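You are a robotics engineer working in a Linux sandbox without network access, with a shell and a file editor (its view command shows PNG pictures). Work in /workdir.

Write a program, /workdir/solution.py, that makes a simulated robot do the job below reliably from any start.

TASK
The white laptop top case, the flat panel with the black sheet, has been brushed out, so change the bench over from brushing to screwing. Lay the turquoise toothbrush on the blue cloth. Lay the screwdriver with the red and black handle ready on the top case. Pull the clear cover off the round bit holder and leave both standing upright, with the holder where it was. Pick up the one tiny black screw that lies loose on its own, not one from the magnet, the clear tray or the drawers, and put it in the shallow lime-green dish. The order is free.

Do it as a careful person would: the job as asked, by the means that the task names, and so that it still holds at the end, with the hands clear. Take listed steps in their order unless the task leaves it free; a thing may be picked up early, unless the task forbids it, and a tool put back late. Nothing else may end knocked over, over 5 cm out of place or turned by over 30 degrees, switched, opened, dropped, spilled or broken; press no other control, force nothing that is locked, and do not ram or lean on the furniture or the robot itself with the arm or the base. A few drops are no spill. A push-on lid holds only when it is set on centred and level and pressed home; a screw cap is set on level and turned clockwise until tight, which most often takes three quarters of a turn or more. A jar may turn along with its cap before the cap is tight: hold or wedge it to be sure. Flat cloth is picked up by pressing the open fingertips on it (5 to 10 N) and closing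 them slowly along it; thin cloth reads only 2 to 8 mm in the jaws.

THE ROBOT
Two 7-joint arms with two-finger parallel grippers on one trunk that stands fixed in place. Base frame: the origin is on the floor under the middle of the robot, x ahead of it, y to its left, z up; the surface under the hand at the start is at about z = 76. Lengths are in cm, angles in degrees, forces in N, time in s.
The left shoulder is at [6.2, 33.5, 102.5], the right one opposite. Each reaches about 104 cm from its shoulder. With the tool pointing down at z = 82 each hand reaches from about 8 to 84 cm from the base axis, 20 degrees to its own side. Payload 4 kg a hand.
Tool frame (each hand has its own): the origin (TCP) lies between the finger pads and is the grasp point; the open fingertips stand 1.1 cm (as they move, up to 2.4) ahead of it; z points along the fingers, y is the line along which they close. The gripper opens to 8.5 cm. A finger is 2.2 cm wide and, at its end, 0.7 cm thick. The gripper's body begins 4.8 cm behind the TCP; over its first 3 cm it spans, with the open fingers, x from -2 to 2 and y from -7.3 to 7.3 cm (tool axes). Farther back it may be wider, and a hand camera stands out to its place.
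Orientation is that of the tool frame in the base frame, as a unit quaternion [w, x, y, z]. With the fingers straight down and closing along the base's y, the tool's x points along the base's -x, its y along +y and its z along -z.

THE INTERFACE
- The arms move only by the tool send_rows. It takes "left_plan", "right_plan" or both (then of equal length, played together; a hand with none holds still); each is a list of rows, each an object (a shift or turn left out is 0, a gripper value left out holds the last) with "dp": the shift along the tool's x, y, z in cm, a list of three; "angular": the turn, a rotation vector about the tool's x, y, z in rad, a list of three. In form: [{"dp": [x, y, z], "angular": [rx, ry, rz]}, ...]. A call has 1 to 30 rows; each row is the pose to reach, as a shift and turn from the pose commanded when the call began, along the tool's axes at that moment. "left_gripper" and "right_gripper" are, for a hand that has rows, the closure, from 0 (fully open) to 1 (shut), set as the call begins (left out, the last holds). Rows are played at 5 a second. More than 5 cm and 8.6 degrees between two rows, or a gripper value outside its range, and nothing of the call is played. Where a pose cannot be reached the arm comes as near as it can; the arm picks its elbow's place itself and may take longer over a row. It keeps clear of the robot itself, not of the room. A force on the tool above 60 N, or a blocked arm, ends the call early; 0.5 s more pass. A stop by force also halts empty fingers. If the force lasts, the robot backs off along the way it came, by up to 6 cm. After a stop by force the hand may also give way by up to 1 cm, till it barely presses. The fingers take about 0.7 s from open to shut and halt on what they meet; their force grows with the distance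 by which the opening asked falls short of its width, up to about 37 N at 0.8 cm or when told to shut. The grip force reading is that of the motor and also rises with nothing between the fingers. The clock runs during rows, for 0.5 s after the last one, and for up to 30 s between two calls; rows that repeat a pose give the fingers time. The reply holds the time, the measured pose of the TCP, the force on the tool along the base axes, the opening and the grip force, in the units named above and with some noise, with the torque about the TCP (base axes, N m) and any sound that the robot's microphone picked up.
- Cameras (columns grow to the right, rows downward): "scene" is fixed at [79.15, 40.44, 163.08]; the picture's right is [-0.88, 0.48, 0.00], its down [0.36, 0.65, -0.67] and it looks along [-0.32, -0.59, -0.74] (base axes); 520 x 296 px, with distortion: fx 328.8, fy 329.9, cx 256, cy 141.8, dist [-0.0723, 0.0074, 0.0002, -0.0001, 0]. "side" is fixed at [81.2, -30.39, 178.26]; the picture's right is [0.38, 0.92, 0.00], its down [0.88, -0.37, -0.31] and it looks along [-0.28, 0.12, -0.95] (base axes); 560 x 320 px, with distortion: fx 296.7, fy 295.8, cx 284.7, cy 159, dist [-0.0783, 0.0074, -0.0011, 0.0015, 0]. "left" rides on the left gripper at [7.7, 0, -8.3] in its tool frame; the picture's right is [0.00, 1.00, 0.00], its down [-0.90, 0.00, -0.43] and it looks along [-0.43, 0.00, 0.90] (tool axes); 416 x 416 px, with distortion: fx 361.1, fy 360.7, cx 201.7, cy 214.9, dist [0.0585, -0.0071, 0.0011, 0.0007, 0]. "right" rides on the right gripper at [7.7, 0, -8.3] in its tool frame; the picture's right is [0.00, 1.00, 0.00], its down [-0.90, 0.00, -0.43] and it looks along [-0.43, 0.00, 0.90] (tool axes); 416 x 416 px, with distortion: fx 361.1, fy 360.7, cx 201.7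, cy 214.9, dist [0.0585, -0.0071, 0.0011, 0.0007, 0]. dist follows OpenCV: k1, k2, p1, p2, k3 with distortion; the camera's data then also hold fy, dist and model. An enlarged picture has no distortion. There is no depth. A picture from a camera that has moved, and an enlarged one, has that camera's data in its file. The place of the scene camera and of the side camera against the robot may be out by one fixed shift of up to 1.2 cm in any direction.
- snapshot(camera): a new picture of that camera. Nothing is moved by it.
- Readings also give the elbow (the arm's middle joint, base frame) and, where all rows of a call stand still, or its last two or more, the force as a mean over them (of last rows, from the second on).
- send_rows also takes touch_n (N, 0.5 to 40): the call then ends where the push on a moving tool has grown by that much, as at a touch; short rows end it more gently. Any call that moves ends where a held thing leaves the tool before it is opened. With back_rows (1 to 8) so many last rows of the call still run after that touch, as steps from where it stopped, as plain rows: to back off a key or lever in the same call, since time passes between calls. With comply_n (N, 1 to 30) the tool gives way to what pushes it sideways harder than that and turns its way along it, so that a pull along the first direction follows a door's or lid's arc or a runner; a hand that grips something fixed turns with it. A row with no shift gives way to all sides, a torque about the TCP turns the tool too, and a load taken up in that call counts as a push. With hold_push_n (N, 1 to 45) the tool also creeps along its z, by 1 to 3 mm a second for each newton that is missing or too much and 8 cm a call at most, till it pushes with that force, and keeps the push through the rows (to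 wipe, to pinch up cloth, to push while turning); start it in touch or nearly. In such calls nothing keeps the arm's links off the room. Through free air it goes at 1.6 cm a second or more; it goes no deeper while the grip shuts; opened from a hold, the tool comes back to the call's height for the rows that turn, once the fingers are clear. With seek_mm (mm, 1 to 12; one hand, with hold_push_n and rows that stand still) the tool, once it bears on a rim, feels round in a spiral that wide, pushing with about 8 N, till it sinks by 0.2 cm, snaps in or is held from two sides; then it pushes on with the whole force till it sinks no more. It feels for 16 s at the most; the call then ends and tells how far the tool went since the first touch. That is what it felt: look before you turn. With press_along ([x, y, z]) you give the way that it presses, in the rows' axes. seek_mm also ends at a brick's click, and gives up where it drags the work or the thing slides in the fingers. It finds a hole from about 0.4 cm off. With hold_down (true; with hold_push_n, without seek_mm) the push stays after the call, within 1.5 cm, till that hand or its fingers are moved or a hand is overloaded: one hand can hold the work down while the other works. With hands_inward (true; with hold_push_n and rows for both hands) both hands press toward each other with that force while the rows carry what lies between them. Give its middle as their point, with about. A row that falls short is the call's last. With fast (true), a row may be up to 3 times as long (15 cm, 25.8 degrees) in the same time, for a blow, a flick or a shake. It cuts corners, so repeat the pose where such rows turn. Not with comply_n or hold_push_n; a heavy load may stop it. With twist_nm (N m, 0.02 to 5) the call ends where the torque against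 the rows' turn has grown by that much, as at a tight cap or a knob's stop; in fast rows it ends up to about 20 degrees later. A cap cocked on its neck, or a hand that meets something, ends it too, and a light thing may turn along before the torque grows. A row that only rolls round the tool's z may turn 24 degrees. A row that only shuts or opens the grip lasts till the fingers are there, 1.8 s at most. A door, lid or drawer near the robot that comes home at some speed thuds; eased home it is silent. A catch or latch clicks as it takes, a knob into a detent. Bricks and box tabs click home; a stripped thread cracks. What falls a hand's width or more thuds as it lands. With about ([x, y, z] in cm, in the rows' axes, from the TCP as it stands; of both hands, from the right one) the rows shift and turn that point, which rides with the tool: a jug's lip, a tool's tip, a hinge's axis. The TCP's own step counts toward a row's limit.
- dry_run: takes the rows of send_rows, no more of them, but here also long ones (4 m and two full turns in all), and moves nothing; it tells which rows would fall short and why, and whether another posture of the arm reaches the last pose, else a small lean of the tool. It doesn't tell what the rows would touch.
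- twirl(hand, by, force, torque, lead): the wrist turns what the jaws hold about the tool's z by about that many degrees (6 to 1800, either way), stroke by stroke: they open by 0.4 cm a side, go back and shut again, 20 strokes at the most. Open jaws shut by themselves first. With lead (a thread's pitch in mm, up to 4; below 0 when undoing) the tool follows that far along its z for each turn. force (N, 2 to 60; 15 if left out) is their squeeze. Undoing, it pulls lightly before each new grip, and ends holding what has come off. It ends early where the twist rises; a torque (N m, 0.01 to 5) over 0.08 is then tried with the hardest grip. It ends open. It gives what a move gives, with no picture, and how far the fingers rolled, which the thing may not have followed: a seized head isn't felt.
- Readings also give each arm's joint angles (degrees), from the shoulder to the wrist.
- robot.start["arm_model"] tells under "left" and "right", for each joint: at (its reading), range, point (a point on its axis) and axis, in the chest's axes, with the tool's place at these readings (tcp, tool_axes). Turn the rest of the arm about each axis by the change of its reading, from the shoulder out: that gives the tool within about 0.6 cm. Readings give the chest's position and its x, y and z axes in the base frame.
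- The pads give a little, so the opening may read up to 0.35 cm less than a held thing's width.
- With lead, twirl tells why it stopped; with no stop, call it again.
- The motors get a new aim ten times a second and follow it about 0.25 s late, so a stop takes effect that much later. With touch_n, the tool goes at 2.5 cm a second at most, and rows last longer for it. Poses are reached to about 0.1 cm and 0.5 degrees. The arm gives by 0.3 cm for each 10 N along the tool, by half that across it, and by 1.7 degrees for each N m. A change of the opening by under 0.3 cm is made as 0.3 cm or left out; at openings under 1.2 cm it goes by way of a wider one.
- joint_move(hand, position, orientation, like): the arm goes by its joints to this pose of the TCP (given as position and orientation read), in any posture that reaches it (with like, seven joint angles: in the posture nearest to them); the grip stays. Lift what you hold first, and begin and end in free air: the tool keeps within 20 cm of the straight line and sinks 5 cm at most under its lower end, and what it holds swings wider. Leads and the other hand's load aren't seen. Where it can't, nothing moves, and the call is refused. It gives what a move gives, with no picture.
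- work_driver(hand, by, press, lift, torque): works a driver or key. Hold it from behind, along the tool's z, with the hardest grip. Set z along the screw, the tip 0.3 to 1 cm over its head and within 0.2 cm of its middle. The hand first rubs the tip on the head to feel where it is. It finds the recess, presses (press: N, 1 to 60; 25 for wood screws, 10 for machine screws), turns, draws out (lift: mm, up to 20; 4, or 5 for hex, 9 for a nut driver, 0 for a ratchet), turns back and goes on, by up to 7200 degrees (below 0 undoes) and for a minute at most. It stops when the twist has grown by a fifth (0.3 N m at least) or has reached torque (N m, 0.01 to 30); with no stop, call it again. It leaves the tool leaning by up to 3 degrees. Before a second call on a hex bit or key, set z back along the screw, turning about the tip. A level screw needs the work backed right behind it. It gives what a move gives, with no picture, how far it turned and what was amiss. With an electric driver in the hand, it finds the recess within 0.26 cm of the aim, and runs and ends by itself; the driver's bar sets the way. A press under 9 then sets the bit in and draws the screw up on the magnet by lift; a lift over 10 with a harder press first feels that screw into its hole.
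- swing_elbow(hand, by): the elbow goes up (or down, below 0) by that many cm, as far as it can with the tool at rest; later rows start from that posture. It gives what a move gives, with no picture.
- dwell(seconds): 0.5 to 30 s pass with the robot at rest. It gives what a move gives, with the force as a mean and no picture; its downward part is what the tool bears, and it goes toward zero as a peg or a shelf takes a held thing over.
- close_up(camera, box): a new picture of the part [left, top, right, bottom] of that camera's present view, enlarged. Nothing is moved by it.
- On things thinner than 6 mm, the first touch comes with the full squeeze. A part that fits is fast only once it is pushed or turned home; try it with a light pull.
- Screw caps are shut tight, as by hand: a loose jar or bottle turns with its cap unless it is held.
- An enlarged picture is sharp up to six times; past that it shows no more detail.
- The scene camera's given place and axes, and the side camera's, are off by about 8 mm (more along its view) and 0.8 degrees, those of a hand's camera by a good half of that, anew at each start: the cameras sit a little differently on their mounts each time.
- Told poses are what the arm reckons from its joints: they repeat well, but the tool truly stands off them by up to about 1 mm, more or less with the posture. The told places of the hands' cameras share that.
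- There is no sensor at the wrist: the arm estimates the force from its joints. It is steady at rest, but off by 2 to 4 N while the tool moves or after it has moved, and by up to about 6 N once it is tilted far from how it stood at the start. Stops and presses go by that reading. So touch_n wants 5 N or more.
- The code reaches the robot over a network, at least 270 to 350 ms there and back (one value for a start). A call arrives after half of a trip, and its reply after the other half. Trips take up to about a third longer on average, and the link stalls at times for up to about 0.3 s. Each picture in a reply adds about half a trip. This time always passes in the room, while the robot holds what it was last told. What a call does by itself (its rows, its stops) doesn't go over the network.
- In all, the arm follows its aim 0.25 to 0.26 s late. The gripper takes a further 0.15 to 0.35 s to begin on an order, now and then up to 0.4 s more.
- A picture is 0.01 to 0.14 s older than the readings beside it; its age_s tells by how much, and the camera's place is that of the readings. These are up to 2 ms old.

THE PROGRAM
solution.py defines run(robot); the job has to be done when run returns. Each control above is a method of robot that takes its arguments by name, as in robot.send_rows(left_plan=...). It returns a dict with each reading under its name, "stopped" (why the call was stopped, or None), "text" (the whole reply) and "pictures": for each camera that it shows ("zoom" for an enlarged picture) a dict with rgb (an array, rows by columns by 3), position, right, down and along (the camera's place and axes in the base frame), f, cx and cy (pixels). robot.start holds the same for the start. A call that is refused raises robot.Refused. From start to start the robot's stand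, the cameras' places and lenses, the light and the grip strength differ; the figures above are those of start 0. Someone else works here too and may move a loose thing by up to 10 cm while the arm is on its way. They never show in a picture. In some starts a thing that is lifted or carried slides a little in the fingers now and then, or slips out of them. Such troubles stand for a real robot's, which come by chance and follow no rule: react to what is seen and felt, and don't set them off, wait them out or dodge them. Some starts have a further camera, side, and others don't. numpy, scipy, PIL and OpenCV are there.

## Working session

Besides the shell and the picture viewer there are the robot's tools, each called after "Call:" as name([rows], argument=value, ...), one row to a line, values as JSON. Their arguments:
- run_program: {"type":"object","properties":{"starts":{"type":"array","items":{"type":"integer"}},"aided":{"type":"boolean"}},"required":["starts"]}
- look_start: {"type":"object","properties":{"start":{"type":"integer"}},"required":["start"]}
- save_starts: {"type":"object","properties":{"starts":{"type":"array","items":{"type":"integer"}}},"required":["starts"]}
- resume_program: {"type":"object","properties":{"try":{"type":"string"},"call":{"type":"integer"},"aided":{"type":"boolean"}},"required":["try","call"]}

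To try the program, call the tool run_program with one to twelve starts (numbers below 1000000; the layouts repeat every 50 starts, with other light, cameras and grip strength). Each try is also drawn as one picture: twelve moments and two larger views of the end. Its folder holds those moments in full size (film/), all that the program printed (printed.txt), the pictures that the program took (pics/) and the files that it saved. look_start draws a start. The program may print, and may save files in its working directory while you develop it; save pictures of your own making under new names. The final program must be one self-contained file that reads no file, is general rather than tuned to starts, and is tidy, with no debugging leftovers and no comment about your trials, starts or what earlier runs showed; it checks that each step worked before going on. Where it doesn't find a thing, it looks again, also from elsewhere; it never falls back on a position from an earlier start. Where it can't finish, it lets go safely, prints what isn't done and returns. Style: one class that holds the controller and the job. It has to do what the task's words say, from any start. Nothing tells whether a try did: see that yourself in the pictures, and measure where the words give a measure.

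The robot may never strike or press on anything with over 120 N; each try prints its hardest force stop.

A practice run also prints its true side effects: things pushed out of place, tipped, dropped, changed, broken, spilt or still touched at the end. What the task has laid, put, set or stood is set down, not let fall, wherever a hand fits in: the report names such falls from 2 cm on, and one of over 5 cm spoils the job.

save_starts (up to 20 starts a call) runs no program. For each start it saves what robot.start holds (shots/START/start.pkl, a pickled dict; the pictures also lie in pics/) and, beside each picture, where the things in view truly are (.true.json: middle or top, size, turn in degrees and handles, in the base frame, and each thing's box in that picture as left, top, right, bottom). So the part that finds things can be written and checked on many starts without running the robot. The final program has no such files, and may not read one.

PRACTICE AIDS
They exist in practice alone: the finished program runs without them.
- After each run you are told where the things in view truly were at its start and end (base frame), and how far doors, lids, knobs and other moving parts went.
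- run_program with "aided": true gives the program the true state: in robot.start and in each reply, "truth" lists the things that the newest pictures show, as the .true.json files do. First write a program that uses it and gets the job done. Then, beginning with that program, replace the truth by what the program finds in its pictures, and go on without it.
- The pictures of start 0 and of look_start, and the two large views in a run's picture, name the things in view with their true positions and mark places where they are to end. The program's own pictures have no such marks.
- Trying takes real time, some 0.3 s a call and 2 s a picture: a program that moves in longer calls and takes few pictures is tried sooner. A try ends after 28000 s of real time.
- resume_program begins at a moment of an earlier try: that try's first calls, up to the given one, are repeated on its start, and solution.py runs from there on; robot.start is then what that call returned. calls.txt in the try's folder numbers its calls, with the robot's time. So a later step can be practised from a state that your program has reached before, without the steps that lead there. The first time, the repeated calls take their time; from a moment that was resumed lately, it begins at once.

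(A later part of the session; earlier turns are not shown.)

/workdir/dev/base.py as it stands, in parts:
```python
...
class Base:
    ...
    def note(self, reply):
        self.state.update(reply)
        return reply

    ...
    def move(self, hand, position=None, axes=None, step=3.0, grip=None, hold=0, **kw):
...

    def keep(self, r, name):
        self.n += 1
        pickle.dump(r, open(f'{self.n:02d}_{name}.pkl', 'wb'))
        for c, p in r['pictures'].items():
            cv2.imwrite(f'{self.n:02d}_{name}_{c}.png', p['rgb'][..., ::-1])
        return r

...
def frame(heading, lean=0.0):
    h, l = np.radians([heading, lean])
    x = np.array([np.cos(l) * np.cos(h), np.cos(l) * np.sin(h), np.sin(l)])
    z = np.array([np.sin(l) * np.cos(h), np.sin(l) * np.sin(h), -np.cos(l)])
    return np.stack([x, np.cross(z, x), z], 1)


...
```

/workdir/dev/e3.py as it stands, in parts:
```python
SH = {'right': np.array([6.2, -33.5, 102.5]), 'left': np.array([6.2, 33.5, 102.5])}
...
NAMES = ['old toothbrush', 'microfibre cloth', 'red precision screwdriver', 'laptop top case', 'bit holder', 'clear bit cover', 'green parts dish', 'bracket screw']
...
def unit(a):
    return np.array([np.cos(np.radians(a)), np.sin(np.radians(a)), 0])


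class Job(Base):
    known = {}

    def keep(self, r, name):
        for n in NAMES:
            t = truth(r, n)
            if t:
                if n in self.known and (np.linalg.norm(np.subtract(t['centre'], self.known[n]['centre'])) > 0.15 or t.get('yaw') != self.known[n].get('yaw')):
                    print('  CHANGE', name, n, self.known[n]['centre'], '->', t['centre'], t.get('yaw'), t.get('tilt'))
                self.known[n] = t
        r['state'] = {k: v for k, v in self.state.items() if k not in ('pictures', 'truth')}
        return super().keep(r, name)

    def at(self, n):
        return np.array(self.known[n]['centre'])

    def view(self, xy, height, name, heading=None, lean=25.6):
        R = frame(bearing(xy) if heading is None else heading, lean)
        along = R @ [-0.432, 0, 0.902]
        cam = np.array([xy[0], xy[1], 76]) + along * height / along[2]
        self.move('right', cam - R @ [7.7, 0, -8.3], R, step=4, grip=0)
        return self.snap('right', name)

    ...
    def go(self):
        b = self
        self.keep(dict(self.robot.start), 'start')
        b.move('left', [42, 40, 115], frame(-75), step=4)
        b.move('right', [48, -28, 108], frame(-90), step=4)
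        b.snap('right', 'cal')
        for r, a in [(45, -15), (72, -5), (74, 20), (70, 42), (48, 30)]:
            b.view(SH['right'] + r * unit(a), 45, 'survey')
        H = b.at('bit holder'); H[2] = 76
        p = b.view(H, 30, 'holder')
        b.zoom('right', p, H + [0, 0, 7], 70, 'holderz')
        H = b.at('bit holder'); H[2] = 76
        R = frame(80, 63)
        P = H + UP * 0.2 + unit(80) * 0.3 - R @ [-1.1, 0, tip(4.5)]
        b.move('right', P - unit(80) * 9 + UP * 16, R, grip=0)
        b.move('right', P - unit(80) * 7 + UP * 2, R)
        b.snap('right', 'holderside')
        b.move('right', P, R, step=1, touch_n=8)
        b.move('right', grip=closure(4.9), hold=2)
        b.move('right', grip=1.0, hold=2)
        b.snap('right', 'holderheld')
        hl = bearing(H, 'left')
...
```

View /tmp/m.png

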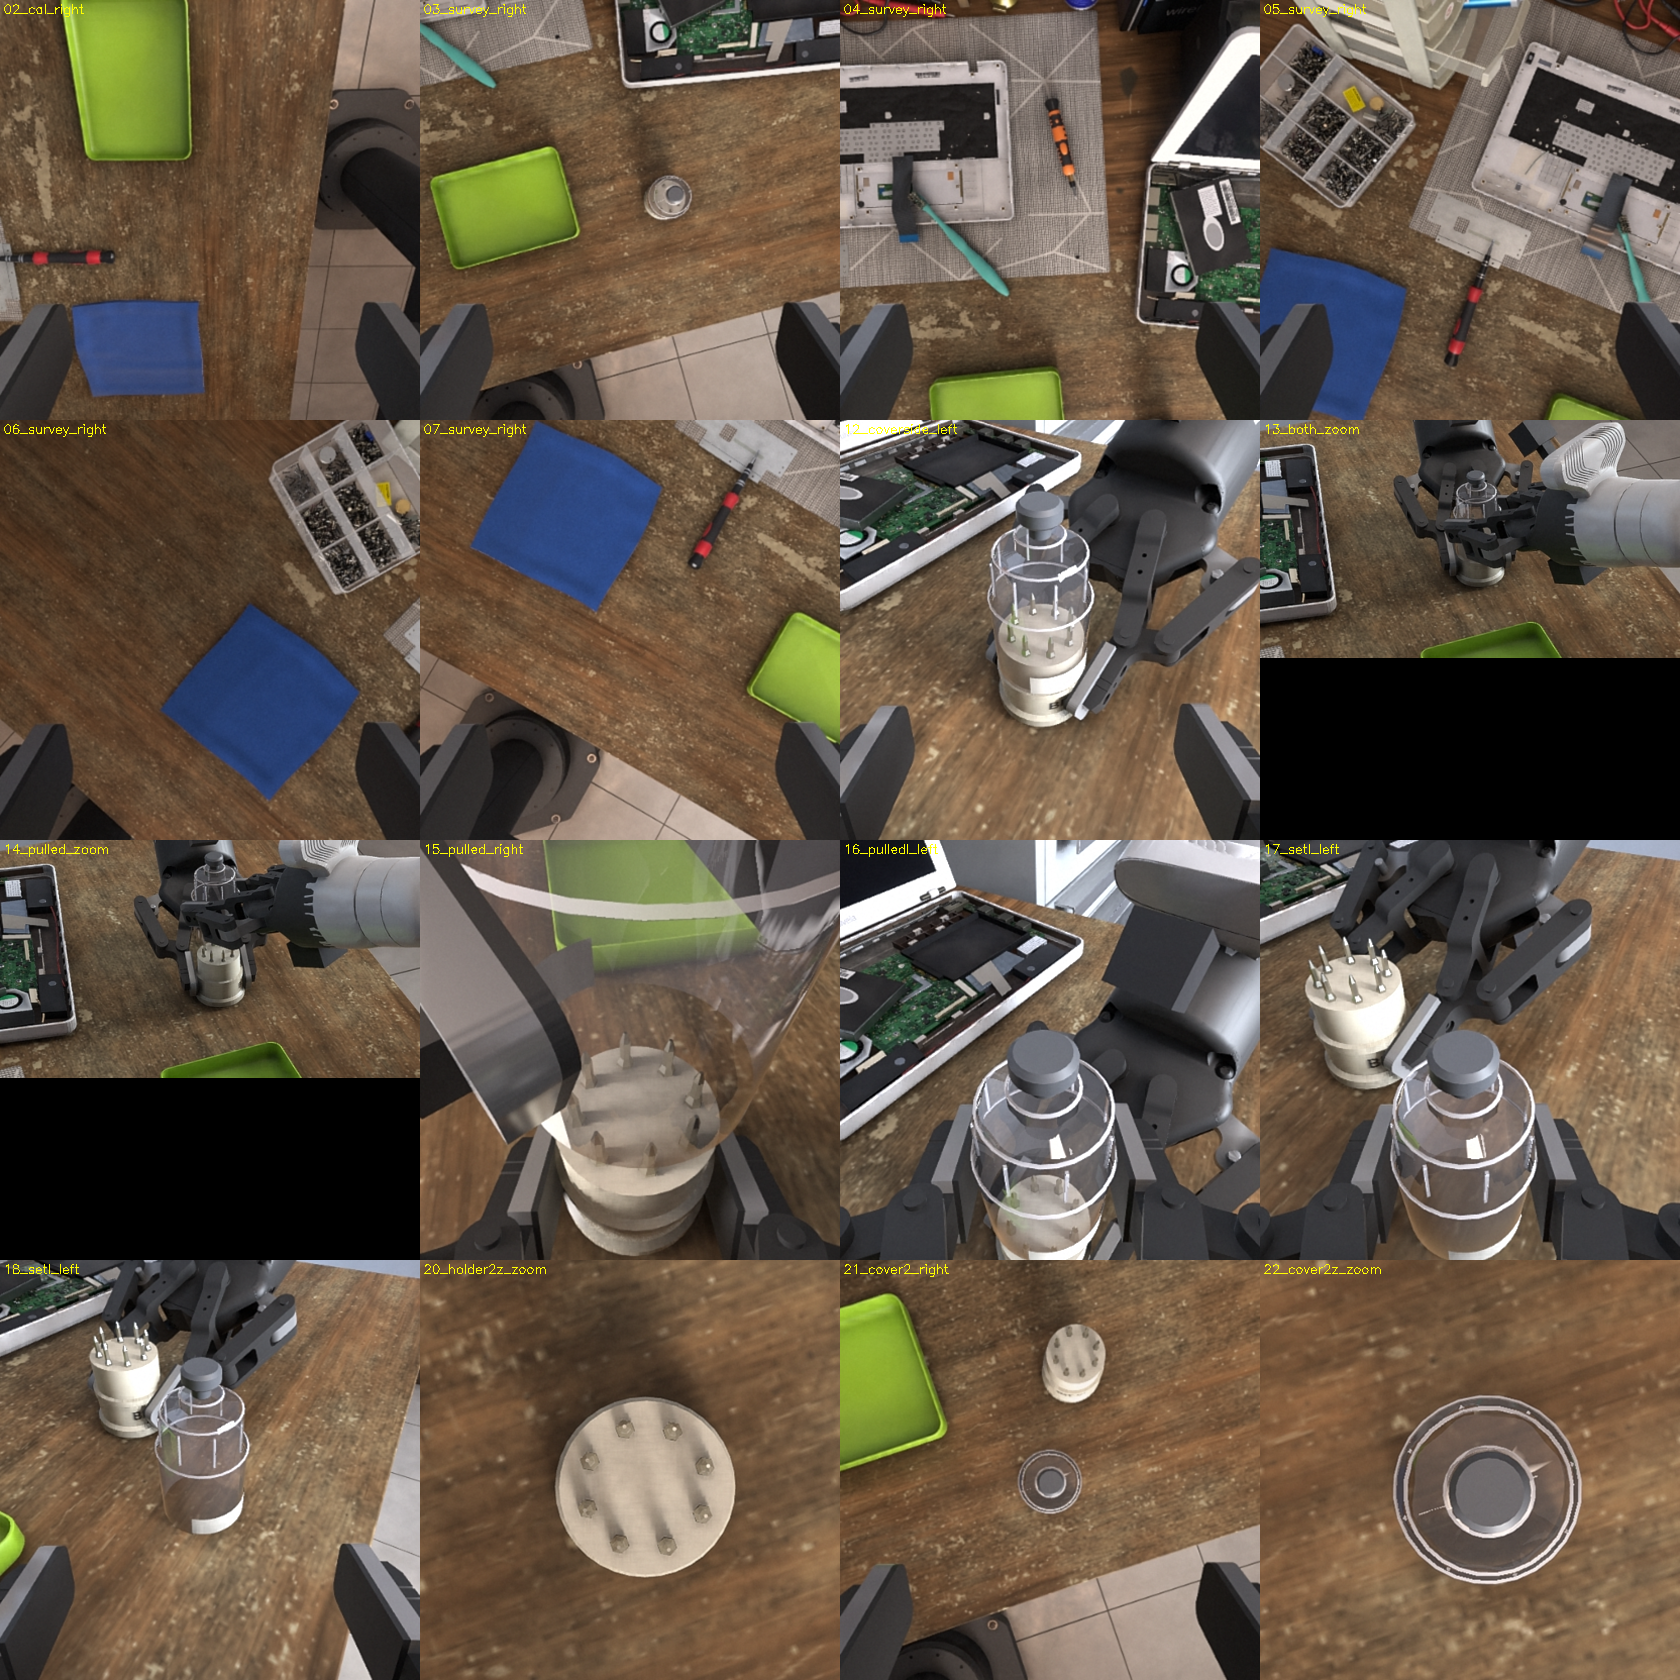

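```bash
cd /workdir; python3 - <<'E'
import pickle,os,numpy as np
from collections import defaultdict
for h in ('right','left'):
    g=defaultdict(list)
    for s in sorted(map(int,os.listdir('shots'))):
        d=pickle.load(open(f'shots/{s}/start.pkl','rb')); q=d[h+'_joint angles']
        g[(q[1]>0,abs(q[2])>90,q[5]>0,q[6]>0)].append((s,q))
    for k,v in g.items():
        a=np.array([q for s,q in v]); print(h,k,[s for s,q in v][:14],len(v),a.min(0),a.max(0))
E
cat > dev/cal.py <<'E'
import pickle,glob,sys,time,cv2,numpy as np
from scipy.optimize import least_squares
from scipy.spatial.transform import Rotation as Rot
def load(run,pat):
    return [pickle.load(open(f,'rb')) for f in sorted(glob.glob(f'/workdir/runs/{run}/*{pat}*.pkl'))]
def norm(p,uv):
    K=np.array([[p['f'],0,p['cx']],[0,p.get('fy',p['f']),p['cy']],[0,0,1]])
    xy=cv2.undistortPoints(np.asarray(uv,float).reshape(-1,1,2),K,np.array(p.get('dist',np.zeros(5))))[:,0]
    return np.c_[xy,np.ones(len(xy))]
def hit(p,n,x,z):
    A=np.stack([p['right'],p['down'],p['along']],1); c=p['position']+A@x[:3]; r=n@(A@Rot.from_rotvec(x[3:6]/57.3).as_matrix()).T
    return (c+r*((z-c[2])/r[:,2])[:,None])[:,:2]
def calib(ps):
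    sift=cv2.SIFT_create(1500,contrastThreshold=0.012); F=[]
    for p in ps:
        k,d=sift.detectAndCompute(cv2.cvtColor(p['rgb'],cv2.COLOR_RGB2GRAY),None)
        n=norm(p,np.array([a.pt for a in k])-0.25); F.append((n,d,hit(p,n,np.zeros(6),76)))
    pairs=[]
    for i in range(len(ps)):
        for j in range(i):
            m=[a for a,b in cv2.BFMatcher().knnMatch(F[i][1],F[j][1],k=2) if a.distance<.8*b.distance]
            a=np.array([x.queryIdx for x in m],int); b=np.array([x.trainIdx for x in m],int)
            ok=np.linalg.norm(F[i][2][a]-F[j][2][b],axis=1)<3
            if ok.sum()>5: pairs.append((ps[i],F[i][0][a[ok]],ps[j],F[j][0][b[ok]]))
    def res(x):
        return np.concatenate([(hit(p,n,x,x[6])-hit(q,m,x,x[6])).ravel() for p,n,q,m in pairs]+[x[:6]*0.05])
    x=np.r_[np.zeros(6),76]
    for s in (.5,.15,.05):
        o=least_squares(res,x,loss='cauchy',f_scale=s); x=o.x
    sd=np.sqrt(np.diag(np.linalg.inv(o.jac.T@o.jac)))*0.05
    return x,sd,[len(p[1]) for p in pairs],np.median(abs(res(x)))
if __name__=='__main__':
  for run in ['007_start1','008_start7','008_start4']:
    for pats in (['start','cal','survey'],['survey'],['survey','holder.','case.','screw.']):
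        t=time.time()
        ps=[r['pictures']['right'] for pat in pats for r in [pickle.load(open(f,'rb')) for f in sorted(glob.glob(f'/workdir/runs/{run}/*_{pat}*pkl'))]]
        x,sd,n,m=calib(ps); print(run,x.round(2),sd.round(2),sum(n),m.round(3),round(time.time()-t,1))
        for r in load(run,'screwz')[1:]+load(run,'_sz')[:1]:
            p=r['pictures']['zoom']; S=[t for t in r['truth'] if t['name']=='bracket screw'][0]['centre']
            g=cv2.GaussianBlur(p['rgb'].mean(2),(0,0),7)[:260,120:300]; v,u=np.unravel_index(g.argmin(),g.shape)
            n=norm(p,[[u+120,v]]); print('    screw raw',(hit(p,n,np.zeros(6),76.45)-S[:2]).round(2),'cal',(hit(p,n,x,x[6]+.45)-S[:2]).round(2))
E
python3 dev/cal.py
```

```text
right (True, False, True, False) [0, 1, 4, 5, 8, 10, 12, 13, 14, 15, 19, 21, 24, 25] 33 [ -10.7    0.6   11.2   72.5  -26.7   79.3 -168.1] [ 4.85e+01  2.84e+01  8.92e+01  9.51e+01 -1.00e-01  9.70e+01 -1.37e+02]
right (True, False, True, True) [2, 6] 2 [-51.6  25.6 -85.7  80.7  25.6  86.4 141.9] [-49.3  33.7 -82.4  91.4  33.7  95.  152.4]
right (False, False, True, True) [3, 11, 16, 17, 18, 22, 28, 30, 32, 33, 48, 12345, 99998] 13 [112.4 -38.5  67.4  84.8  25.4  93.9 127.8] [126.6 -27.1  80.5  94.4  37.8 102.3 147.9]
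right (True, True, True, False) [7, 9, 26, 27, 36] 5 [  65.4   13.1   93.5   85.1  -18.1   93.  -154.3] [  66.8   18.3  102.6   89.2  -13.1   96.4 -145.4]
right (False, True, True, True) [20] 1 [123.6 -27.9  90.8  85.8  27.9  93.2 149.1] [123.6 -27.9  90.8  85.8  27.9  93.2 149.1]
right (True, True, True, True) [23, 37, 100] 3 [-54.2  31.1 -94.7  81.4  31.5  91.7 140.3] [-51.5  36.4 -91.5  90.4  36.4  98.6 146.4]
left (True, False, True, True) [0, 1, 2, 3, 4, 5, 6, 7, 8, 9, 10, 11, 12, 13] 57 [ 16.2  12.6 -26.2  27.9  -3.9  79.7 135.9] [ 46.   48.    7.9  79.3  16.7 108.4 145.4]
007_start1 [ 2.500e-01  1.300e-01  2.300e-01 -5.600e-01 -5.000e-02  2.400e-01
  7.611e+01] [0.01 0.01 0.01 0.01 0.01 0.   0.01] 2559 0.035 1.6
    screw raw [[0.48 0.18]] cal [[0.07 0.01]]
    screw raw [[-1.6  -1.17]] cal [[-1.85 -1.37]]
007_start1 [ 0.17  0.23 -0.09 -0.59 -0.12  0.2  76.5 ] [0.02 0.02 0.29 0.02 0.02 0.01 0.29] 1013 0.018 0.9
    screw raw [[0.48 0.18]] cal [[-0.02  0.12]]
    screw raw [[-1.6  -1.17]] cal [[-1.77 -1.28]]
007_start1 [ 1.200e-01  2.800e-01  2.800e-01 -5.300e-01 -7.000e-02  1.900e-01
  7.613e+01] [0.01 0.01 0.02 0.01 0.01 0.01 0.02] 1866 0.023 1.8
    screw raw [[0.48 0.18]] cal [[-0.04  0.16]]
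    screw raw [[-1.6  -1.17]] cal [[-1.99 -1.24]]
008_start7 [-2.400e-01 -2.700e-01  8.700e-01  0.000e+00 -2.000e-02  4.300e-01
  7.606e+01] [0.01 0.01 0.01 0.01 0.01 0.   0.01] 2582 0.024 1.6
    screw raw [[-0.37 -0.24]] cal [[-0.07 -0.03]]
    screw raw [[-0.46 -0.36]] cal [[-0.03 -0.08]]
008_start7 [-2.200e-01 -3.800e-01 -1.000e-01 -1.600e-01 -2.000e-02  4.500e-01
  7.705e+01] [0.02 0.02 0.28 0.02 0.02 0.01 0.28] 925 0.019 0.7
    screw raw [[-0.37 -0.24]] cal [[-0.02 -0.04]]
    screw raw [[-0.46 -0.36]] cal [[ 0.52 -0.09]]
008_start7 [-4.000e-01 -2.800e-01  9.900e-01 -4.000e-02  1.300e-01  4.300e-01
  7.597e+01] [0.01 0.01 0.02 0.01 0.01 0.01 0.02] 1774 0.03 1.3
    screw raw [[-0.37 -0.24]] cal [[-0.06  0.07]]
    screw raw [[-0.46 -0.36]] cal [[-0.08  0.04]]
008_start4 [ 4.000e-02 -1.000e-02  2.100e-01  4.700e-01 -4.000e-01  4.900e-01
  7.583e+01] [0.01 0.01 0.01 0.01 0.01 0.   0.02] 1900 0.039 1.6
    screw raw [[-0.28 -0.21]] cal [[-0.06 -0.09]]
    screw raw [[-0.24 -0.25]] cal [[-0.16 -0.17]]
008_start4 [ 0.19 -0.28 -0.33  0.37 -0.44  0.53 76.3 ] [0.03 0.02 0.33 0.02 0.02 0.01 0.33] 823 0.03 0.9
    screw raw [[-0.28 -0.21]] cal [[ 0.16 -0.23]]
    screw raw [[-0.24 -0.25]] cal [[ 0.34 -0.3 ]]
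008_start4 [ 0.19 -0.3   0.67  0.33 -0.45  0.54 75.32] [0.02 0.01 0.03 0.01 0.01 0.01 0.03] 1577 0.038 1.8
    screw raw [[-0.28 -0.21]] cal [[ 0.16 -0.23]]
    screw raw [[-0.24 -0.25]] cal [[-0.13 -0.31]]
```

```bash
cd /workdir; python3 - <<'E'
s=open('dev/e3.py').read()
a=s.index("        b.move('left', [42, 40, 115], frame(-75), step=4)"); e=s.index("        H = b.at('bit holder'); H[2] = 76")
s=s[:a]+'''        for hand, p, R, like in (('left', [46, 42, 110], frame(0), [-12, 15, 0, 80, 0, 85, 12]), ('right', [52, -33, 106], frame(0), [0, 22, 0, 78, 0, 80, 0])):
            x, y, z, w = Rotation.from_matrix(R).as_quat()
            print('from', b.state[hand + '_joint angles'])
            try:
                r = b.note(self.robot.joint_move(hand=hand, position=p, orientation=[w, x, y, z], like=like))
                print('JM', r[hand + '_joint angles'], r['stopped'], r['clock'])
            except self.robot.Refused as e:
                print('JM refused', e)
                return
        for h, l in ((-75, 5), (0, 50), (75, 5)):
            b.view(SH['right'] + 56 * unit(10), 27, 'cal', heading=10 + h, lean=l)
        for a in (39, 12, -15):
            b.view(SH['right'] + 66 * unit(a), 54, 'survey', lean=30)
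'''+s[e:]
s=s.replace("    def keep(self, r, name):\n        for n in NAMES:","    def note(self, r):\n        self.track(r, 'reply')\n        if 'heard' in r: print('  HEARD', r['heard'])\n        return super().note(r)\n\n    def track(self, r, name):\n        for n in NAMES:")
s=s.replace("        r['state'] = {","\n    def keep(self, r, name):\n        self.track(r, name)\n        r['state'] = {")
s=s.replace("class Job(Base):","import builtins\nLOG = open('log.txt', 'w')\n\n\ndef print(*a):\n    builtins.print(*a, file=LOG, flush=True)\n\n\nclass Job(Base):")
s=s.replace("R = frame(80, 63)","R = frame(65, 63)").replace("unit(80)","unit(65)")
open('dev/e3.py','w').write(s)
E
cat dev/base.py dev/e3.py > solution.py; df -h /workdir | tail -1; du -sh runs
```

```text
/dev/vda        252G  1.9G   80G   3% /
338M	runs
```

Call:
run_program(starts=[2,11,16,20,23,9,13,18], aided=true)

```text
start 2: the program ran to its end; ended at 220 s after 122 calls; force stops 0; side effects: none; picture: runs/009_start2/film.png
truly, at the start (base frame, cm): old toothbrush middle [76.0, -19.3, 77.3], turned 37.0 degrees; microfibre cloth middle [57.3, 13.8, 76.3], its own corners [[48.4, 22.0, 76.3], [49.1, 5.4, 76.3], [65.7, 5.8, 76.3], [65.1, 22.4, 76.3]], 100% lying open; red precision screwdriver middle [67.1, -2.0, 76.8], turned -90.0 degrees; laptop top case middle [88.3, -12.1, 76.8], turned -93.0 degrees; bit holder middle [51.0, -40.0, 78.3], turned -90.0 degrees; green parts dish middle [55.0, -22.0, 76.9], turned -90.0 degrees; clear bit cover middle [51.0, -40.0, 82.9], turned -90.0 degrees
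truly, at the end (base frame, cm): old toothbrush middle [75.7, -19.7, 77.2], turned 36.0 degrees; microfibre cloth middle [57.4, 13.5, 76.3], its own corners [[48.4, 21.5, 76.3], [49.3, 5.1, 76.3], [65.9, 5.7, 76.3], [64.8, 22.3, 76.3]], 100% lying open; red precision screwdriver middle [88.3, -4.4, 77.5], turned -70.0 degrees; laptop top case middle [88.3, -12.1, 76.8], turned -93.0 degrees; bit holder middle [50.9, -40.0, 78.3], turned -89.0 degrees; bracket screw middle [55.0, -22.0, 76.5], turned -128.0 degrees; green parts dish middle [55.0, -21.9, 76.9], turned -90.0 degrees; clear bit cover middle [43.2, -35.2, 80.1], turned -89.0 degrees; driver bit middle [50.9, -38.6, 80.9], turned -89.0 degrees; driver bit middle [51.9, -39.0, 80.9], turned -89.0 degrees; driver bit middle [49.9, -39.0, 80.9], turned -89.0 degrees; driver bit middle [52.3, -40.0, 80.9], turned -89.0 degrees; driver bit middle [49.5, -40.0, 80.9], turned -89.0 degrees; driver bit middle [51.9, -41.0, 80.9], turned -89.0 degrees; driver bit middle [50.0, -41.0, 80.9], turned -89.0 degrees; driver bit middle [51.0, -41.4, 80.9], turned -89.0 degrees
truly, parts that move: laptop fan turns from 0 (shut) to 360 (open) degrees: -0 at the start, -0 to -0 on the way, -0 at the end; laptop lid turns from 0 (shut) to 130 (open) degrees: 108.5 at the start, 108.5 to 108.5 on the way, 108.5 at the end; top tower drawer slides from 0 (shut) to 95 (open) mm: 0 at the start, 0 to 0 on the way, 0 at the end; fourth tower drawer slides from 0 (shut) to 95 (open) mm: 0 at the start, 0 to 0 on the way, 0 at the end; third tower drawer slides from 0 (shut) to 95 (open) mm: 0 at the start, 0 to 0 on the way, 0 at the end; second tower drawer slides from 0 (shut) to 95 (open) mm: 56 at the start, 56 to 56 on the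 way, 56 at the end; bottom tower drawer slides from 0 (shut) to 95 (open) mm: 0 at the start, 0 to 0 on the way, 0 at the end

start 11: the program ran to its end; ended at 210 s after 122 calls; force stops 0; side effects: none; picture: runs/009_start11/film.png
truly, at the start (base frame, cm): old toothbrush middle [76.0, -24.3, 77.3], turned 37.0 degrees; microfibre cloth middle [57.3, 8.8, 76.3], its own corners [[48.4, 17.0, 76.3], [49.1, 0.4, 76.3], [65.7, 0.8, 76.3], [65.1, 17.4, 76.3]], 100% lying open; red precision screwdriver middle [67.1, -7.0, 76.8], turned -90.0 degrees; laptop top case middle [88.3, -17.1, 76.8], turned -93.0 degrees; bit holder middle [51.0, -45.0, 78.3], turned -90.0 degrees; green parts dish middle [55.0, -27.0, 76.9], turned -90.0 degrees; clear bit cover middle [51.0, -45.0, 82.9], turned -90.0 degrees; laptop fan middle [69.9, -49.8, 77.2], turned to -0.0 degrees (shut 0.0, open 360.0)
truly, at the end (base frame, cm): old toothbrush middle [57.3, 8.7, 77.3], turned 45.0 degrees; microfibre cloth middle [57.2, 8.7, 76.3], its own corners [[48.4, 17.0, 76.3], [49.1, 0.4, 76.3], [65.6, 0.8, 76.3], [64.9, 17.3, 76.3]], 100% lying open; red precision screwdriver middle [88.3, -9.6, 77.5], turned -74.0 degrees; laptop top case middle [88.3, -17.1, 76.8], turned -93.0 degrees; bit holder middle [51.0, -45.0, 78.3], turned -90.0 degrees; bracket screw middle [55.1, -27.1, 76.6], turned -90.0 degrees; green parts dish middle [55.0, -27.1, 76.9], turned -90.0 degrees; clear bit cover middle [43.4, -40.6, 80.1], turned -90.0 degrees; driver bit middle [50.9, -43.6, 80.9], turned -90.0 degrees; driver bit middle [51.9, -44.0, 80.9], turned -90.0 degrees; driver bit middle [50.0, -44.0, 80.9], turned -90.0 degrees; driver bit middle [52.4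, -45.0, 80.9], turned -90.0 degrees; driver bit middle [49.6, -45.0, 80.9], turned -90.0 degrees; driver bit middle [52.0, -46.0, 80.9], turned -90.0 degrees; driver bit middle [50.0, -46.0, 80.9], turned -90.0 degrees; driver bit middle [51.0, -46.4, 80.9], turned -90.0 degrees
truly, parts that move: laptop fan turns from 0 (shut) to 360 (open) degrees: -0 at the start, -0 to -0 on the way, -0 at the end; laptop lid turns from 0 (shut) to 130 (open) degrees: 108.5 at the start, 108.5 to 108.5 on the way, 108.5 at the end; top tower drawer slides from 0 (shut) to 95 (open) mm: 0 at the start, 0 to 0 on the way, 0 at the end; fourth tower drawer slides from 0 (shut) to 95 (open) mm: 0 at the start, 0 to 0 on the way, 0 at the end; second tower drawer slides from 0 (shut) to 95 (open) mm: 56 at the start, 56 to 56 on the way, 56 at the end; bottom tower drawer slides from 0 (shut) to 95 (open) mm: 0 at the start, 0 to 0 on the way, 0 at the end; third tower drawer slides from 0 (shut) to 95 (open) mm: 0 at the start, 0 to 0 on the way, 0 at the end

start 16: the program ran to its end; ended at 222 s after 122 calls; force stops 0; side effects: none; picture: runs/009_start16/film.png
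truly, at the start (base frame, cm): old toothbrush middle [81.0, -24.3, 77.3], turned 37.0 degrees; microfibre cloth middle [62.3, 8.8, 76.3], its own corners [[53.4, 17.0, 76.3], [54.1, 0.4, 76.3], [70.7, 0.8, 76.3], [70.1, 17.4, 76.3]], 100% lying open; red precision screwdriver middle [72.1, -7.0, 76.8], turned -90.0 degrees; laptop top case middle [93.3, -17.1, 76.8], turned -93.0 degrees; bit holder middle [56.0, -45.0, 78.3], turned -90.0 degrees; green parts dish middle [60.0, -27.0, 76.9], turned -90.0 degrees; clear bit cover middle [56.0, -45.0, 82.9], turned -90.0 degrees; touchpad bracket middle [79.8, -4.8, 76.2], turned -94.0 degrees
truly, at the end (base frame, cm): old toothbrush middle [80.9, -24.3, 77.3], turned 36.0 degrees; microfibre cloth middle [62.3, 8.5, 76.3], its own corners [[53.4, 16.7, 76.3], [54.2, 0.2, 76.3], [70.8, 0.6, 76.3], [69.8, 17.2, 76.3]], 100% lying open; red precision screwdriver middle [93.3, -9.7, 77.5], turned -75.0 degrees; laptop top case middle [93.3, -17.1, 76.8], turned -93.0 degrees; bit holder middle [56.0, -45.0, 78.3], turned -90.0 degrees; bracket screw middle [60.0, -27.1, 76.6], turned -82.0 degrees; green parts dish middle [60.0, -27.1, 76.9], turned -90.0 degrees; clear bit cover middle [48.6, -40.6, 80.1], turned -91.0 degrees; driver bit middle [56.0, -43.6, 80.9], turned -90.0 degrees; driver bit middle [57.0, -44.0, 80.9], turned -90.0 degrees; driver bit middle [55.0, -44.0, 80.9], turned -90.0 degrees; driver bit middle [57.4, -45.0, 80.9], turned -90.0 degrees; driver bit middle [54.6, -45.0, 80.9], turned -90.0 degrees; driver bit middle [57.0, -46.0, 80.9], turned -90.0 degrees; driver bit middle [55.0, -46.0, 80.9], turned -90.0 degrees; driver bit middle [56.0, -46.4, 80.9], turned -90.0 degrees
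truly, parts that move: laptop fan turns from 0 (shut) to 360 (open) degrees: -0 at the start, -0 to -0 on the way, -0 at the end; laptop lid turns from 0 (shut) to 130 (open) degrees: 108.5 at the start, 108.5 to 108.5 on the way, 108.5 at the end; top tower drawer slides from 0 (shut) to 95 (open) mm: 0 at the start, 0 to 0 on the way, 0 at the end; fourth tower drawer slides from 0 (shut) to 95 (open) mm: 0 at the start, 0 to 0 on the way, 0 at the end; third tower drawer slides from 0 (shut) to 95 (open) mm: 0 at the start, 0 to 0 on the way, 0 at the end; second tower drawer slides from 0 (shut) to 95 (open) mm: 56 at the start, 56 to 56 on the way, 56 at the end; bottom tower drawer slides from 0 (shut) to 95 (open) mm: 0 at the start, 0 to 0 on the way, 0 at the end

start 20: the program ran to its end; ended at 213 s after 122 calls; force stops 0; side effects: none; picture: runs/009_start20/film.png
truly, at the start (base frame, cm): old toothbrush middle [76.0, -19.3, 77.3], turned 37.0 degrees; microfibre cloth middle [57.3, 13.8, 76.3], its own corners [[48.4, 22.0, 76.3], [49.1, 5.4, 76.3], [65.7, 5.8, 76.3], [65.1, 22.4, 76.3]], 100% lying open; red precision screwdriver middle [67.1, -2.0, 76.8], turned -90.0 degrees; laptop top case middle [88.3, -12.1, 76.8], turned -93.0 degrees; bit holder middle [51.0, -40.0, 78.3], turned -90.0 degrees; green parts dish middle [55.0, -22.0, 76.9], turned -90.0 degrees; clear bit cover middle [51.0, -40.0, 82.9], turned -90.0 degrees; touchpad bracket middle [74.8, 0.2, 76.2], turned -94.0 degrees; laptop fan middle [69.9, -44.8, 77.2], turned to -0.0 degrees (shut 0.0, open 360.0); screw tray middle [81.3, 21.0, 77.6], turned -109.0 degrees; antistatic wrap middle [97.2, 13.1, 99.3], its own corners [[92.0, 22.0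, 100.5], [88.3, 8.7, 96.1], [102.2, 6.9, 93.3], [105.8, 19.3, 99.5]], 70% lying open; vibration motor middle [83.6, 16.4, 76.7], turned -177.0 degrees
truly, at the end (base frame, cm): old toothbrush middle [57.2, 13.6, 77.3], turned 45.0 degrees; microfibre cloth middle [57.2, 13.7, 76.3], its own corners [[48.4, 22.0, 76.3], [49.1, 5.4, 76.3], [65.5, 5.7, 76.3], [64.9, 22.2, 76.3]], 100% lying open; red precision screwdriver middle [88.3, -4.6, 77.5], turned -71.0 degrees; laptop top case middle [88.3, -12.1, 76.8], turned -93.0 degrees; bit holder middle [51.0, -40.0, 78.3], turned -89.0 degrees; bracket screw middle [55.0, -22.1, 76.6], turned -90.0 degrees; green parts dish middle [55.0, -22.1, 76.9], turned -90.0 degrees; clear bit cover middle [43.5, -35.6, 80.1], turned -89.0 degrees; driver bit middle [50.9, -38.6, 80.9], turned -89.0 degrees; driver bit middle [51.9, -39.0, 80.9], turned -89.0 degrees; driver bit middle [50.0, -39.0, 80.9], turned -89.0 degrees; driver bit middle [52.4, -39.9, 80.9], turned -89.0 degrees; driver bit middle [49.6, -40.0, 80.9], turned -89.0 degrees; driver bit middle [52.0, -40.9, 80.9], turned -89.0 degrees; driver bit middle [50.0, -41.0, 80.9], turned -89.0 degrees; driver bit middle [51.0, -41.4, 80.9], turned -89.0 degrees
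truly, parts that move: laptop fan turns from 0 (shut) to 360 (open) degrees: -0 at the start, -0 to -0 on the way, -0 at the end; laptop lid turns from 0 (shut) to 130 (open) degrees: 108.5 at the start, 108.5 to 108.5 on the way, 108.5 at the end; top tower drawer slides from 0 (shut) to 95 (open) mm: 0 at the start, 0 to 0 on the way, 0 at the end; fourth tower drawer slides from 0 (shut) to 95 (open) mm: 0 at the start, 0 to 0 on the way, 0 at the end; second tower drawer slides from 0 (shut) to 95 (open) mm: 56 at the start, 56 to 56 on the way, 56 at the end; bottom tower drawer slides from 0 (shut) to 95 (open) mm: 0 at the start, 0 to 0 on the way, 0 at the end; third tower drawer slides from 0 (shut) to 95 (open) mm: 0 at the start, 0 to 0 on the way, 0 at the end

start 23: the program ran to its end; ended at 216 s after 122 calls; force stops 0; side effects: none; picture: runs/009_start23/film.png
truly, at the start (base frame, cm): old toothbrush middle [76.0, -24.3, 77.3], turned 37.0 degrees; microfibre cloth middle [57.3, 8.8, 76.3], its own corners [[48.4, 17.0, 76.3], [49.1, 0.4, 76.3], [65.7, 0.8, 76.3], [65.1, 17.4, 76.3]], 100% lying open; red precision screwdriver middle [67.1, -7.0, 76.8], turned -90.0 degrees; laptop top case middle [88.3, -17.1, 76.8], turned -93.0 degrees; bit holder middle [51.0, -45.0, 78.3], turned -90.0 degrees; green parts dish middle [55.0, -27.0, 76.9], turned -90.0 degrees; clear bit cover middle [51.0, -45.0, 82.9], turned -90.0 degrees; touchpad bracket middle [74.8, -4.8, 76.2], turned -94.0 degrees; screw tray middle [81.3, 16.0, 77.6], turned -109.0 degrees; vibration motor middle [83.6, 11.4, 76.7], turned -177.0 degrees; steel fixing tab middle [84.9, 10.0, 76.5], turned -30.0 degrees; antistatic wrap middle [97.2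, 8.1, 99.3], its own corners [[92.0, 17.0, 100.5], [88.3, 3.7, 96.1], [102.2, 1.9, 93.3], [105.8, 14.3, 99.5]], 70% lying open; buzzer disc middle [85.4, 11.6, 76.5], turned -91.0 degrees; top tower drawer middle [96.5, 11.5, 96.7], slid to 0.0 (shut 0.0, open 9.5); yellow warning plate middle [85.0, 14.2, 76.5], turned -132.0 degrees
truly, at the end (base frame, cm): old toothbrush middle [57.2, 8.7, 77.3], turned 45.0 degrees; microfibre cloth middle [57.2, 8.6, 76.3], its own corners [[48.4, 16.9, 76.3], [49.0, 0.4, 76.3], [65.5, 0.7, 76.3], [64.9, 17.2, 76.3]], 100% lying open; red precision screwdriver middle [88.4, -9.6, 77.5], turned -74.0 degrees; laptop top case middle [88.3, -17.1, 76.8], turned -93.0 degrees; bit holder middle [51.0, -45.0, 78.3], turned -90.0 degrees; bracket screw middle [55.0, -27.0, 76.6], turned -91.0 degrees; green parts dish middle [55.1, -27.1, 76.9], turned -90.0 degrees; clear bit cover middle [43.5, -40.6, 80.1], turned -90.0 degrees; driver bit middle [51.0, -43.6, 80.9], turned -90.0 degrees; driver bit middle [51.9, -44.0, 80.9], turned -90.0 degrees; driver bit middle [50.0, -44.0, 80.9], turned -90.0 degrees; driver bit middle [52.4, -45.0, 80.9], turned -90.0 degrees; driver bit middle [49.6, -45.0, 80.9], turned -90.0 degrees; driver bit middle [52.0, -46.0, 80.9], turned -90.0 degrees; driver bit middle [50.0, -46.0, 80.9], turned -90.0 degrees; driver bit middle [51.0, -46.4, 80.9], turned -90.0 degrees
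truly, parts that move: top tower drawer slides from 0 (shut) to 95 (open) mm: 0 at the start, 0 to 0 on the way, 0 at the end; laptop fan turns from 0 (shut) to 360 (open) degrees: -0 at the start, -0 to -0 on the way, -0 at the end; laptop lid turns from 0 (shut) to 130 (open) degrees: 108.5 at the start, 108.5 to 108.5 on the way, 108.5 at the end; fourth tower drawer slides from 0 (shut) to 95 (open) mm: 0 at the start, 0 to 0 on the way, 0 at the end; second tower drawer slides from 0 (shut) to 95 (open) mm: 56 at the start, 56 to 56 on the way, 56 at the end; bottom tower drawer slides from 0 (shut) to 95 (open) mm: 0 at the start, 0 to 0 on the way, 0 at the end; third tower drawer slides from 0 (shut) to 95 (open) mm: 0 at the start, 0 to 0 on the way, 0 at the end

start 9: the program ran to its end; ended at 232 s after 122 calls; force stops 0; side effects: none; picture: runs/009_start9/film.png
truly, at the start (base frame, cm): old toothbrush middle [71.0, -24.3, 77.3], turned 37.0 degrees; microfibre cloth middle [52.3, 8.8, 76.3], its own corners [[43.4, 17.0, 76.3], [44.1, 0.4, 76.3], [60.7, 0.8, 76.3], [60.1, 17.4, 76.3]], 100% lying open; red precision screwdriver middle [62.1, -7.0, 76.8], turned -90.0 degrees; laptop top case middle [83.3, -17.1, 76.8], turned -93.0 degrees; bit holder middle [46.0, -45.0, 78.3], turned -90.0 degrees; green parts dish middle [50.0, -27.0, 76.9], turned -90.0 degrees; clear bit cover middle [46.0, -45.0, 82.9], turned -90.0 degrees
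truly, at the end (base frame, cm): old toothbrush middle [52.2, 8.6, 77.3], turned 45.0 degrees; microfibre cloth middle [52.2, 8.7, 76.3], its own corners [[43.4, 17.0, 76.3], [44.1, 0.4, 76.3], [60.6, 0.7, 76.3], [59.9, 17.2, 76.3]], 100% lying open; red precision screwdriver middle [83.2, -9.6, 77.5], turned -73.0 degrees; laptop top case middle [83.3, -17.1, 76.8], turned -93.0 degrees; bit holder middle [45.9, -45.0, 78.3], turned -90.0 degrees; bracket screw middle [50.0, -26.9, 76.6], turned -90.0 degrees; green parts dish middle [50.0, -27.0, 76.9], turned -90.0 degrees; clear bit cover middle [38.5, -40.6, 80.1], turned -90.0 degrees; driver bit middle [45.9, -43.6, 80.9], turned -90.0 degrees; driver bit middle [46.9, -44.0, 80.9], turned -90.0 degrees; driver bit middle [44.9, -44.0, 80.9], turned -90.0 degrees; driver bit middle [47.3, -45.0, 80.9], turned -90.0 degrees; driver bit middle [44.5, -45.0, 80.9], turned -90.0 degrees; driver bit middle [46.9, -46.0, 80.9], turned -90.0 degrees; driver bit middle [45.0, -46.0, 80.9], turned -90.0 degrees; driver bit middle [46.0, -46.4, 80.9], turned -90.0 degrees
truly, parts that move: laptop fan turns from 0 (shut) to 360 (open) degrees: -0 at the start, -0 to -0 on the way, -0 at the end; laptop lid turns from 0 (shut) to 130 (open) degrees: 108.5 at the start, 108.5 to 108.5 on the way, 108.5 at the end; tape roll turns from 0 (shut) to 360 (open) degrees: -0 at the start, -0 to -0 on the way, -0 at the end; top tower drawer slides from 0 (shut) to 95 (open) mm: 0 at the start, 0 to 0 on the way, 0 at the end; fourth tower drawer slides from 0 (shut) to 95 (open) mm: 0 at the start, 0 to 0 on the way, 0 at the end; second tower drawer slides from 0 (shut) to 95 (open) mm: 56 at the start, 56 to 56 on the way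, 56 at the end; bottom tower drawer slides from 0 (shut) to 95 (open) mm: 0 at the start, 0 to 0 on the way, 0 at the end; third tower drawer slides from 0 (shut) to 95 (open) mm: 0 at the start, 0 to 0 on the way, 0 at the end

start 13: the program ran to its end; ended at 217 s after 122 calls; force stops 0; side effects: none; picture: runs/009_start13/film.png
truly, at the start (base frame, cm): old toothbrush middle [76.0, -29.3, 77.3], turned 37.0 degrees; microfibre cloth middle [57.3, 3.8, 76.3], its own corners [[48.4, 12.0, 76.3], [49.1, -4.6, 76.3], [65.7, -4.2, 76.3], [65.1, 12.4, 76.3]], 100% lying open; red precision screwdriver middle [67.1, -12.0, 76.8], turned -90.0 degrees; laptop top case middle [88.3, -22.1, 76.8], turned -93.0 degrees; bit holder middle [51.0, -50.0, 78.3], turned -90.0 degrees; green parts dish middle [55.0, -32.0, 76.9], turned -90.0 degrees; clear bit cover middle [51.0, -50.0, 82.9], turned -90.0 degrees; touchpad bracket middle [74.8, -9.8, 76.2], turned -94.0 degrees; laptop fan middle [69.9, -54.8, 77.2], turned to -0.0 degrees (shut 0.0, open 360.0); screw tray middle [81.3, 11.0, 77.6], turned -109.0 degrees; vibration motor middle [83.6, 6.4, 76.7], turned -177.0 degrees; keyboard ribbon middle [81.8, -23.5, 77.2], its own corners [[76.8, -22.2, 76.5], [76.8, -24.6, 76.9], [86.8, -24.9, 77.0], [87.0, -22.5, 77.0]], 100% lying open; steel fixing tab middle [84.9, 5.0, 76.5], turned -30.0 degrees; antistatic wrap middle [97.2, 3.1, 99.3], its own corners [[92.0, 12.0, 100.5], [88.3, -1.3, 96.1], [102.2, -3.1, 93.3], [105.8, 9.3, 99.5]], 70% lying open
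truly, at the end (base frame, cm): old toothbrush middle [57.2, 3.7, 77.3], turned 45.0 degrees; microfibre cloth middle [57.2, 3.7, 76.3], its own corners [[48.4, 11.9, 76.3], [49.1, -4.6, 76.3], [65.6, -4.2, 76.3], [64.9, 12.3, 76.3]], 100% lying open; red precision screwdriver middle [88.3, -14.6, 77.5], turned -76.0 degrees; laptop top case middle [88.3, -22.1, 76.8], turned -93.0 degrees; bit holder middle [51.0, -50.0, 78.3], turned -90.0 degrees; bracket screw middle [55.0, -32.0, 76.6], turned -90.0 degrees; green parts dish middle [55.0, -32.1, 76.9], turned -90.0 degrees; clear bit cover middle [43.6, -45.6, 80.1], turned -91.0 degrees; driver bit middle [51.0, -48.6, 80.9], turned -90.0 degrees; driver bit middle [52.0, -49.0, 80.9], turned -90.0 degrees; driver bit middle [50.0, -49.0, 80.9], turned -90.0 degrees; driver bit middle [52.4, -50.0, 80.9], turned -90.0 degrees; driver bit middle [49.6, -50.0, 80.9], turned -90.0 degrees; driver bit middle [52.0, -51.0, 80.9], turned -90.0 degrees; driver bit middle [50.0, -51.0, 80.9], turned -90.0 degrees; driver bit middle [51.0, -51.4, 80.9], turned -90.0 degrees
truly, parts that move: laptop fan turns from 0 (shut) to 360 (open) degrees: -0 at the start, -0 to -0 on the way, -0 at the end; laptop lid turns from 0 (shut) to 130 (open) degrees: 108.5 at the start, 108.5 to 108.5 on the way, 108.5 at the end; top tower drawer slides from 0 (shut) to 95 (open) mm: 0 at the start, 0 to 0 on the way, 0 at the end; fourth tower drawer slides from 0 (shut) to 95 (open) mm: 0 at the start, 0 to 0 on the way, 0 at the end; third tower drawer slides from 0 (shut) to 95 (open) mm: 0 at the start, 0 to 0 on the way, 0 at the end; second tower drawer slides from 0 (shut) to 95 (open) mm: 56 at the start, 56 to 56 on the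 way, 56 at the end; bottom tower drawer slides from 0 (shut) to 95 (open) mm: 0 at the start, 0 to 0 on the way, 0 at the end

start 18: the program ran to its end; ended at 222 s after 122 calls; force stops 0; side effects: none; picture: runs/009_start18/film.png
truly, at the start (base frame, cm): old toothbrush middle [71.0, -19.3, 77.3], turned 37.0 degrees; microfibre cloth middle [52.3, 13.8, 76.3], its own corners [[43.4, 22.0, 76.3], [44.1, 5.4, 76.3], [60.7, 5.8, 76.3], [60.1, 22.4, 76.3]], 100% lying open; red precision screwdriver middle [62.1, -2.0, 76.8], turned -90.0 degrees; laptop top case middle [83.3, -12.1, 76.8], turned -93.0 degrees; bit holder middle [46.0, -40.0, 78.3], turned -90.0 degrees; green parts dish middle [50.0, -22.0, 76.9], turned -90.0 degrees; clear bit cover middle [46.0, -40.0, 82.9], turned -90.0 degrees; laptop fan middle [64.9, -44.8, 77.2], turned to -0.0 degrees (shut 0.0, open 360.0); touchpad bracket middle [69.8, 0.2, 76.2], turned -94.0 degrees
truly, at the end (base frame, cm): old toothbrush middle [52.2, 13.7, 77.3], turned 46.0 degrees; microfibre cloth middle [52.3, 13.7, 76.3], its own corners [[43.4, 21.8, 76.3], [44.2, 5.4, 76.3], [60.7, 5.8, 76.3], [59.9, 22.4, 76.3]], 100% lying open; red precision screwdriver middle [83.4, -4.6, 77.5], turned -69.0 degrees; laptop top case middle [83.3, -12.1, 76.8], turned -93.0 degrees; bit holder middle [46.1, -40.0, 78.3], turned -90.0 degrees; bracket screw middle [50.0, -21.9, 76.6], turned -90.0 degrees; green parts dish middle [50.0, -21.9, 76.9], turned -90.0 degrees; clear bit cover middle [38.6, -35.6, 80.1], turned -90.0 degrees; driver bit middle [46.1, -38.6, 80.9], turned -90.0 degrees; driver bit middle [47.1, -39.0, 80.9], turned -90.0 degrees; driver bit middle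 [45.1, -39.0, 80.9], turned -90.0 degrees; driver bit middle [47.5, -40.0, 80.9], turned -90.0 degrees; driver bit middle [44.7, -40.0, 80.9], turned -90.0 degrees; driver bit middle [47.1, -41.0, 80.9], turned -90.0 degrees; driver bit middle [45.1, -41.0, 80.9], turned -90.0 degrees; driver bit middle [46.1, -41.4, 80.9], turned -90.0 degrees
truly, parts that move: laptop fan turns from 0 (shut) to 360 (open) degrees: -0 at the start, -0 to -0 on the way, -0 at the end; laptop lid turns from 0 (shut) to 130 (open) degrees: 108.5 at the start, 108.5 to 108.5 on the way, 108.5 at the end; tape roll turns from 0 (shut) to 360 (open) degrees: -0 at the start, -0 to -0 on the way, -0 at the end; top tower drawer slides from 0 (shut) to 95 (open) mm: 0 at the start, 0 to 0 on the way, 0 at the end; fourth tower drawer slides from 0 (shut) to 95 (open) mm: 0 at the start, 0 to 0 on the way, 0 at the end; third tower drawer slides from 0 (shut) to 95 (open) mm: 0 at the start, 0 to 0 on the way, 0 at the end; second tower drawer slides from 0 (shut) to 95 (open) mm: 56 at the start, 56 to 56 on the way, 56 at the end; bottom tower drawer slides from 0 (shut) to 95 (open) mm: 0 at the start, 0 to 0 on the way, 0 at the end
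```

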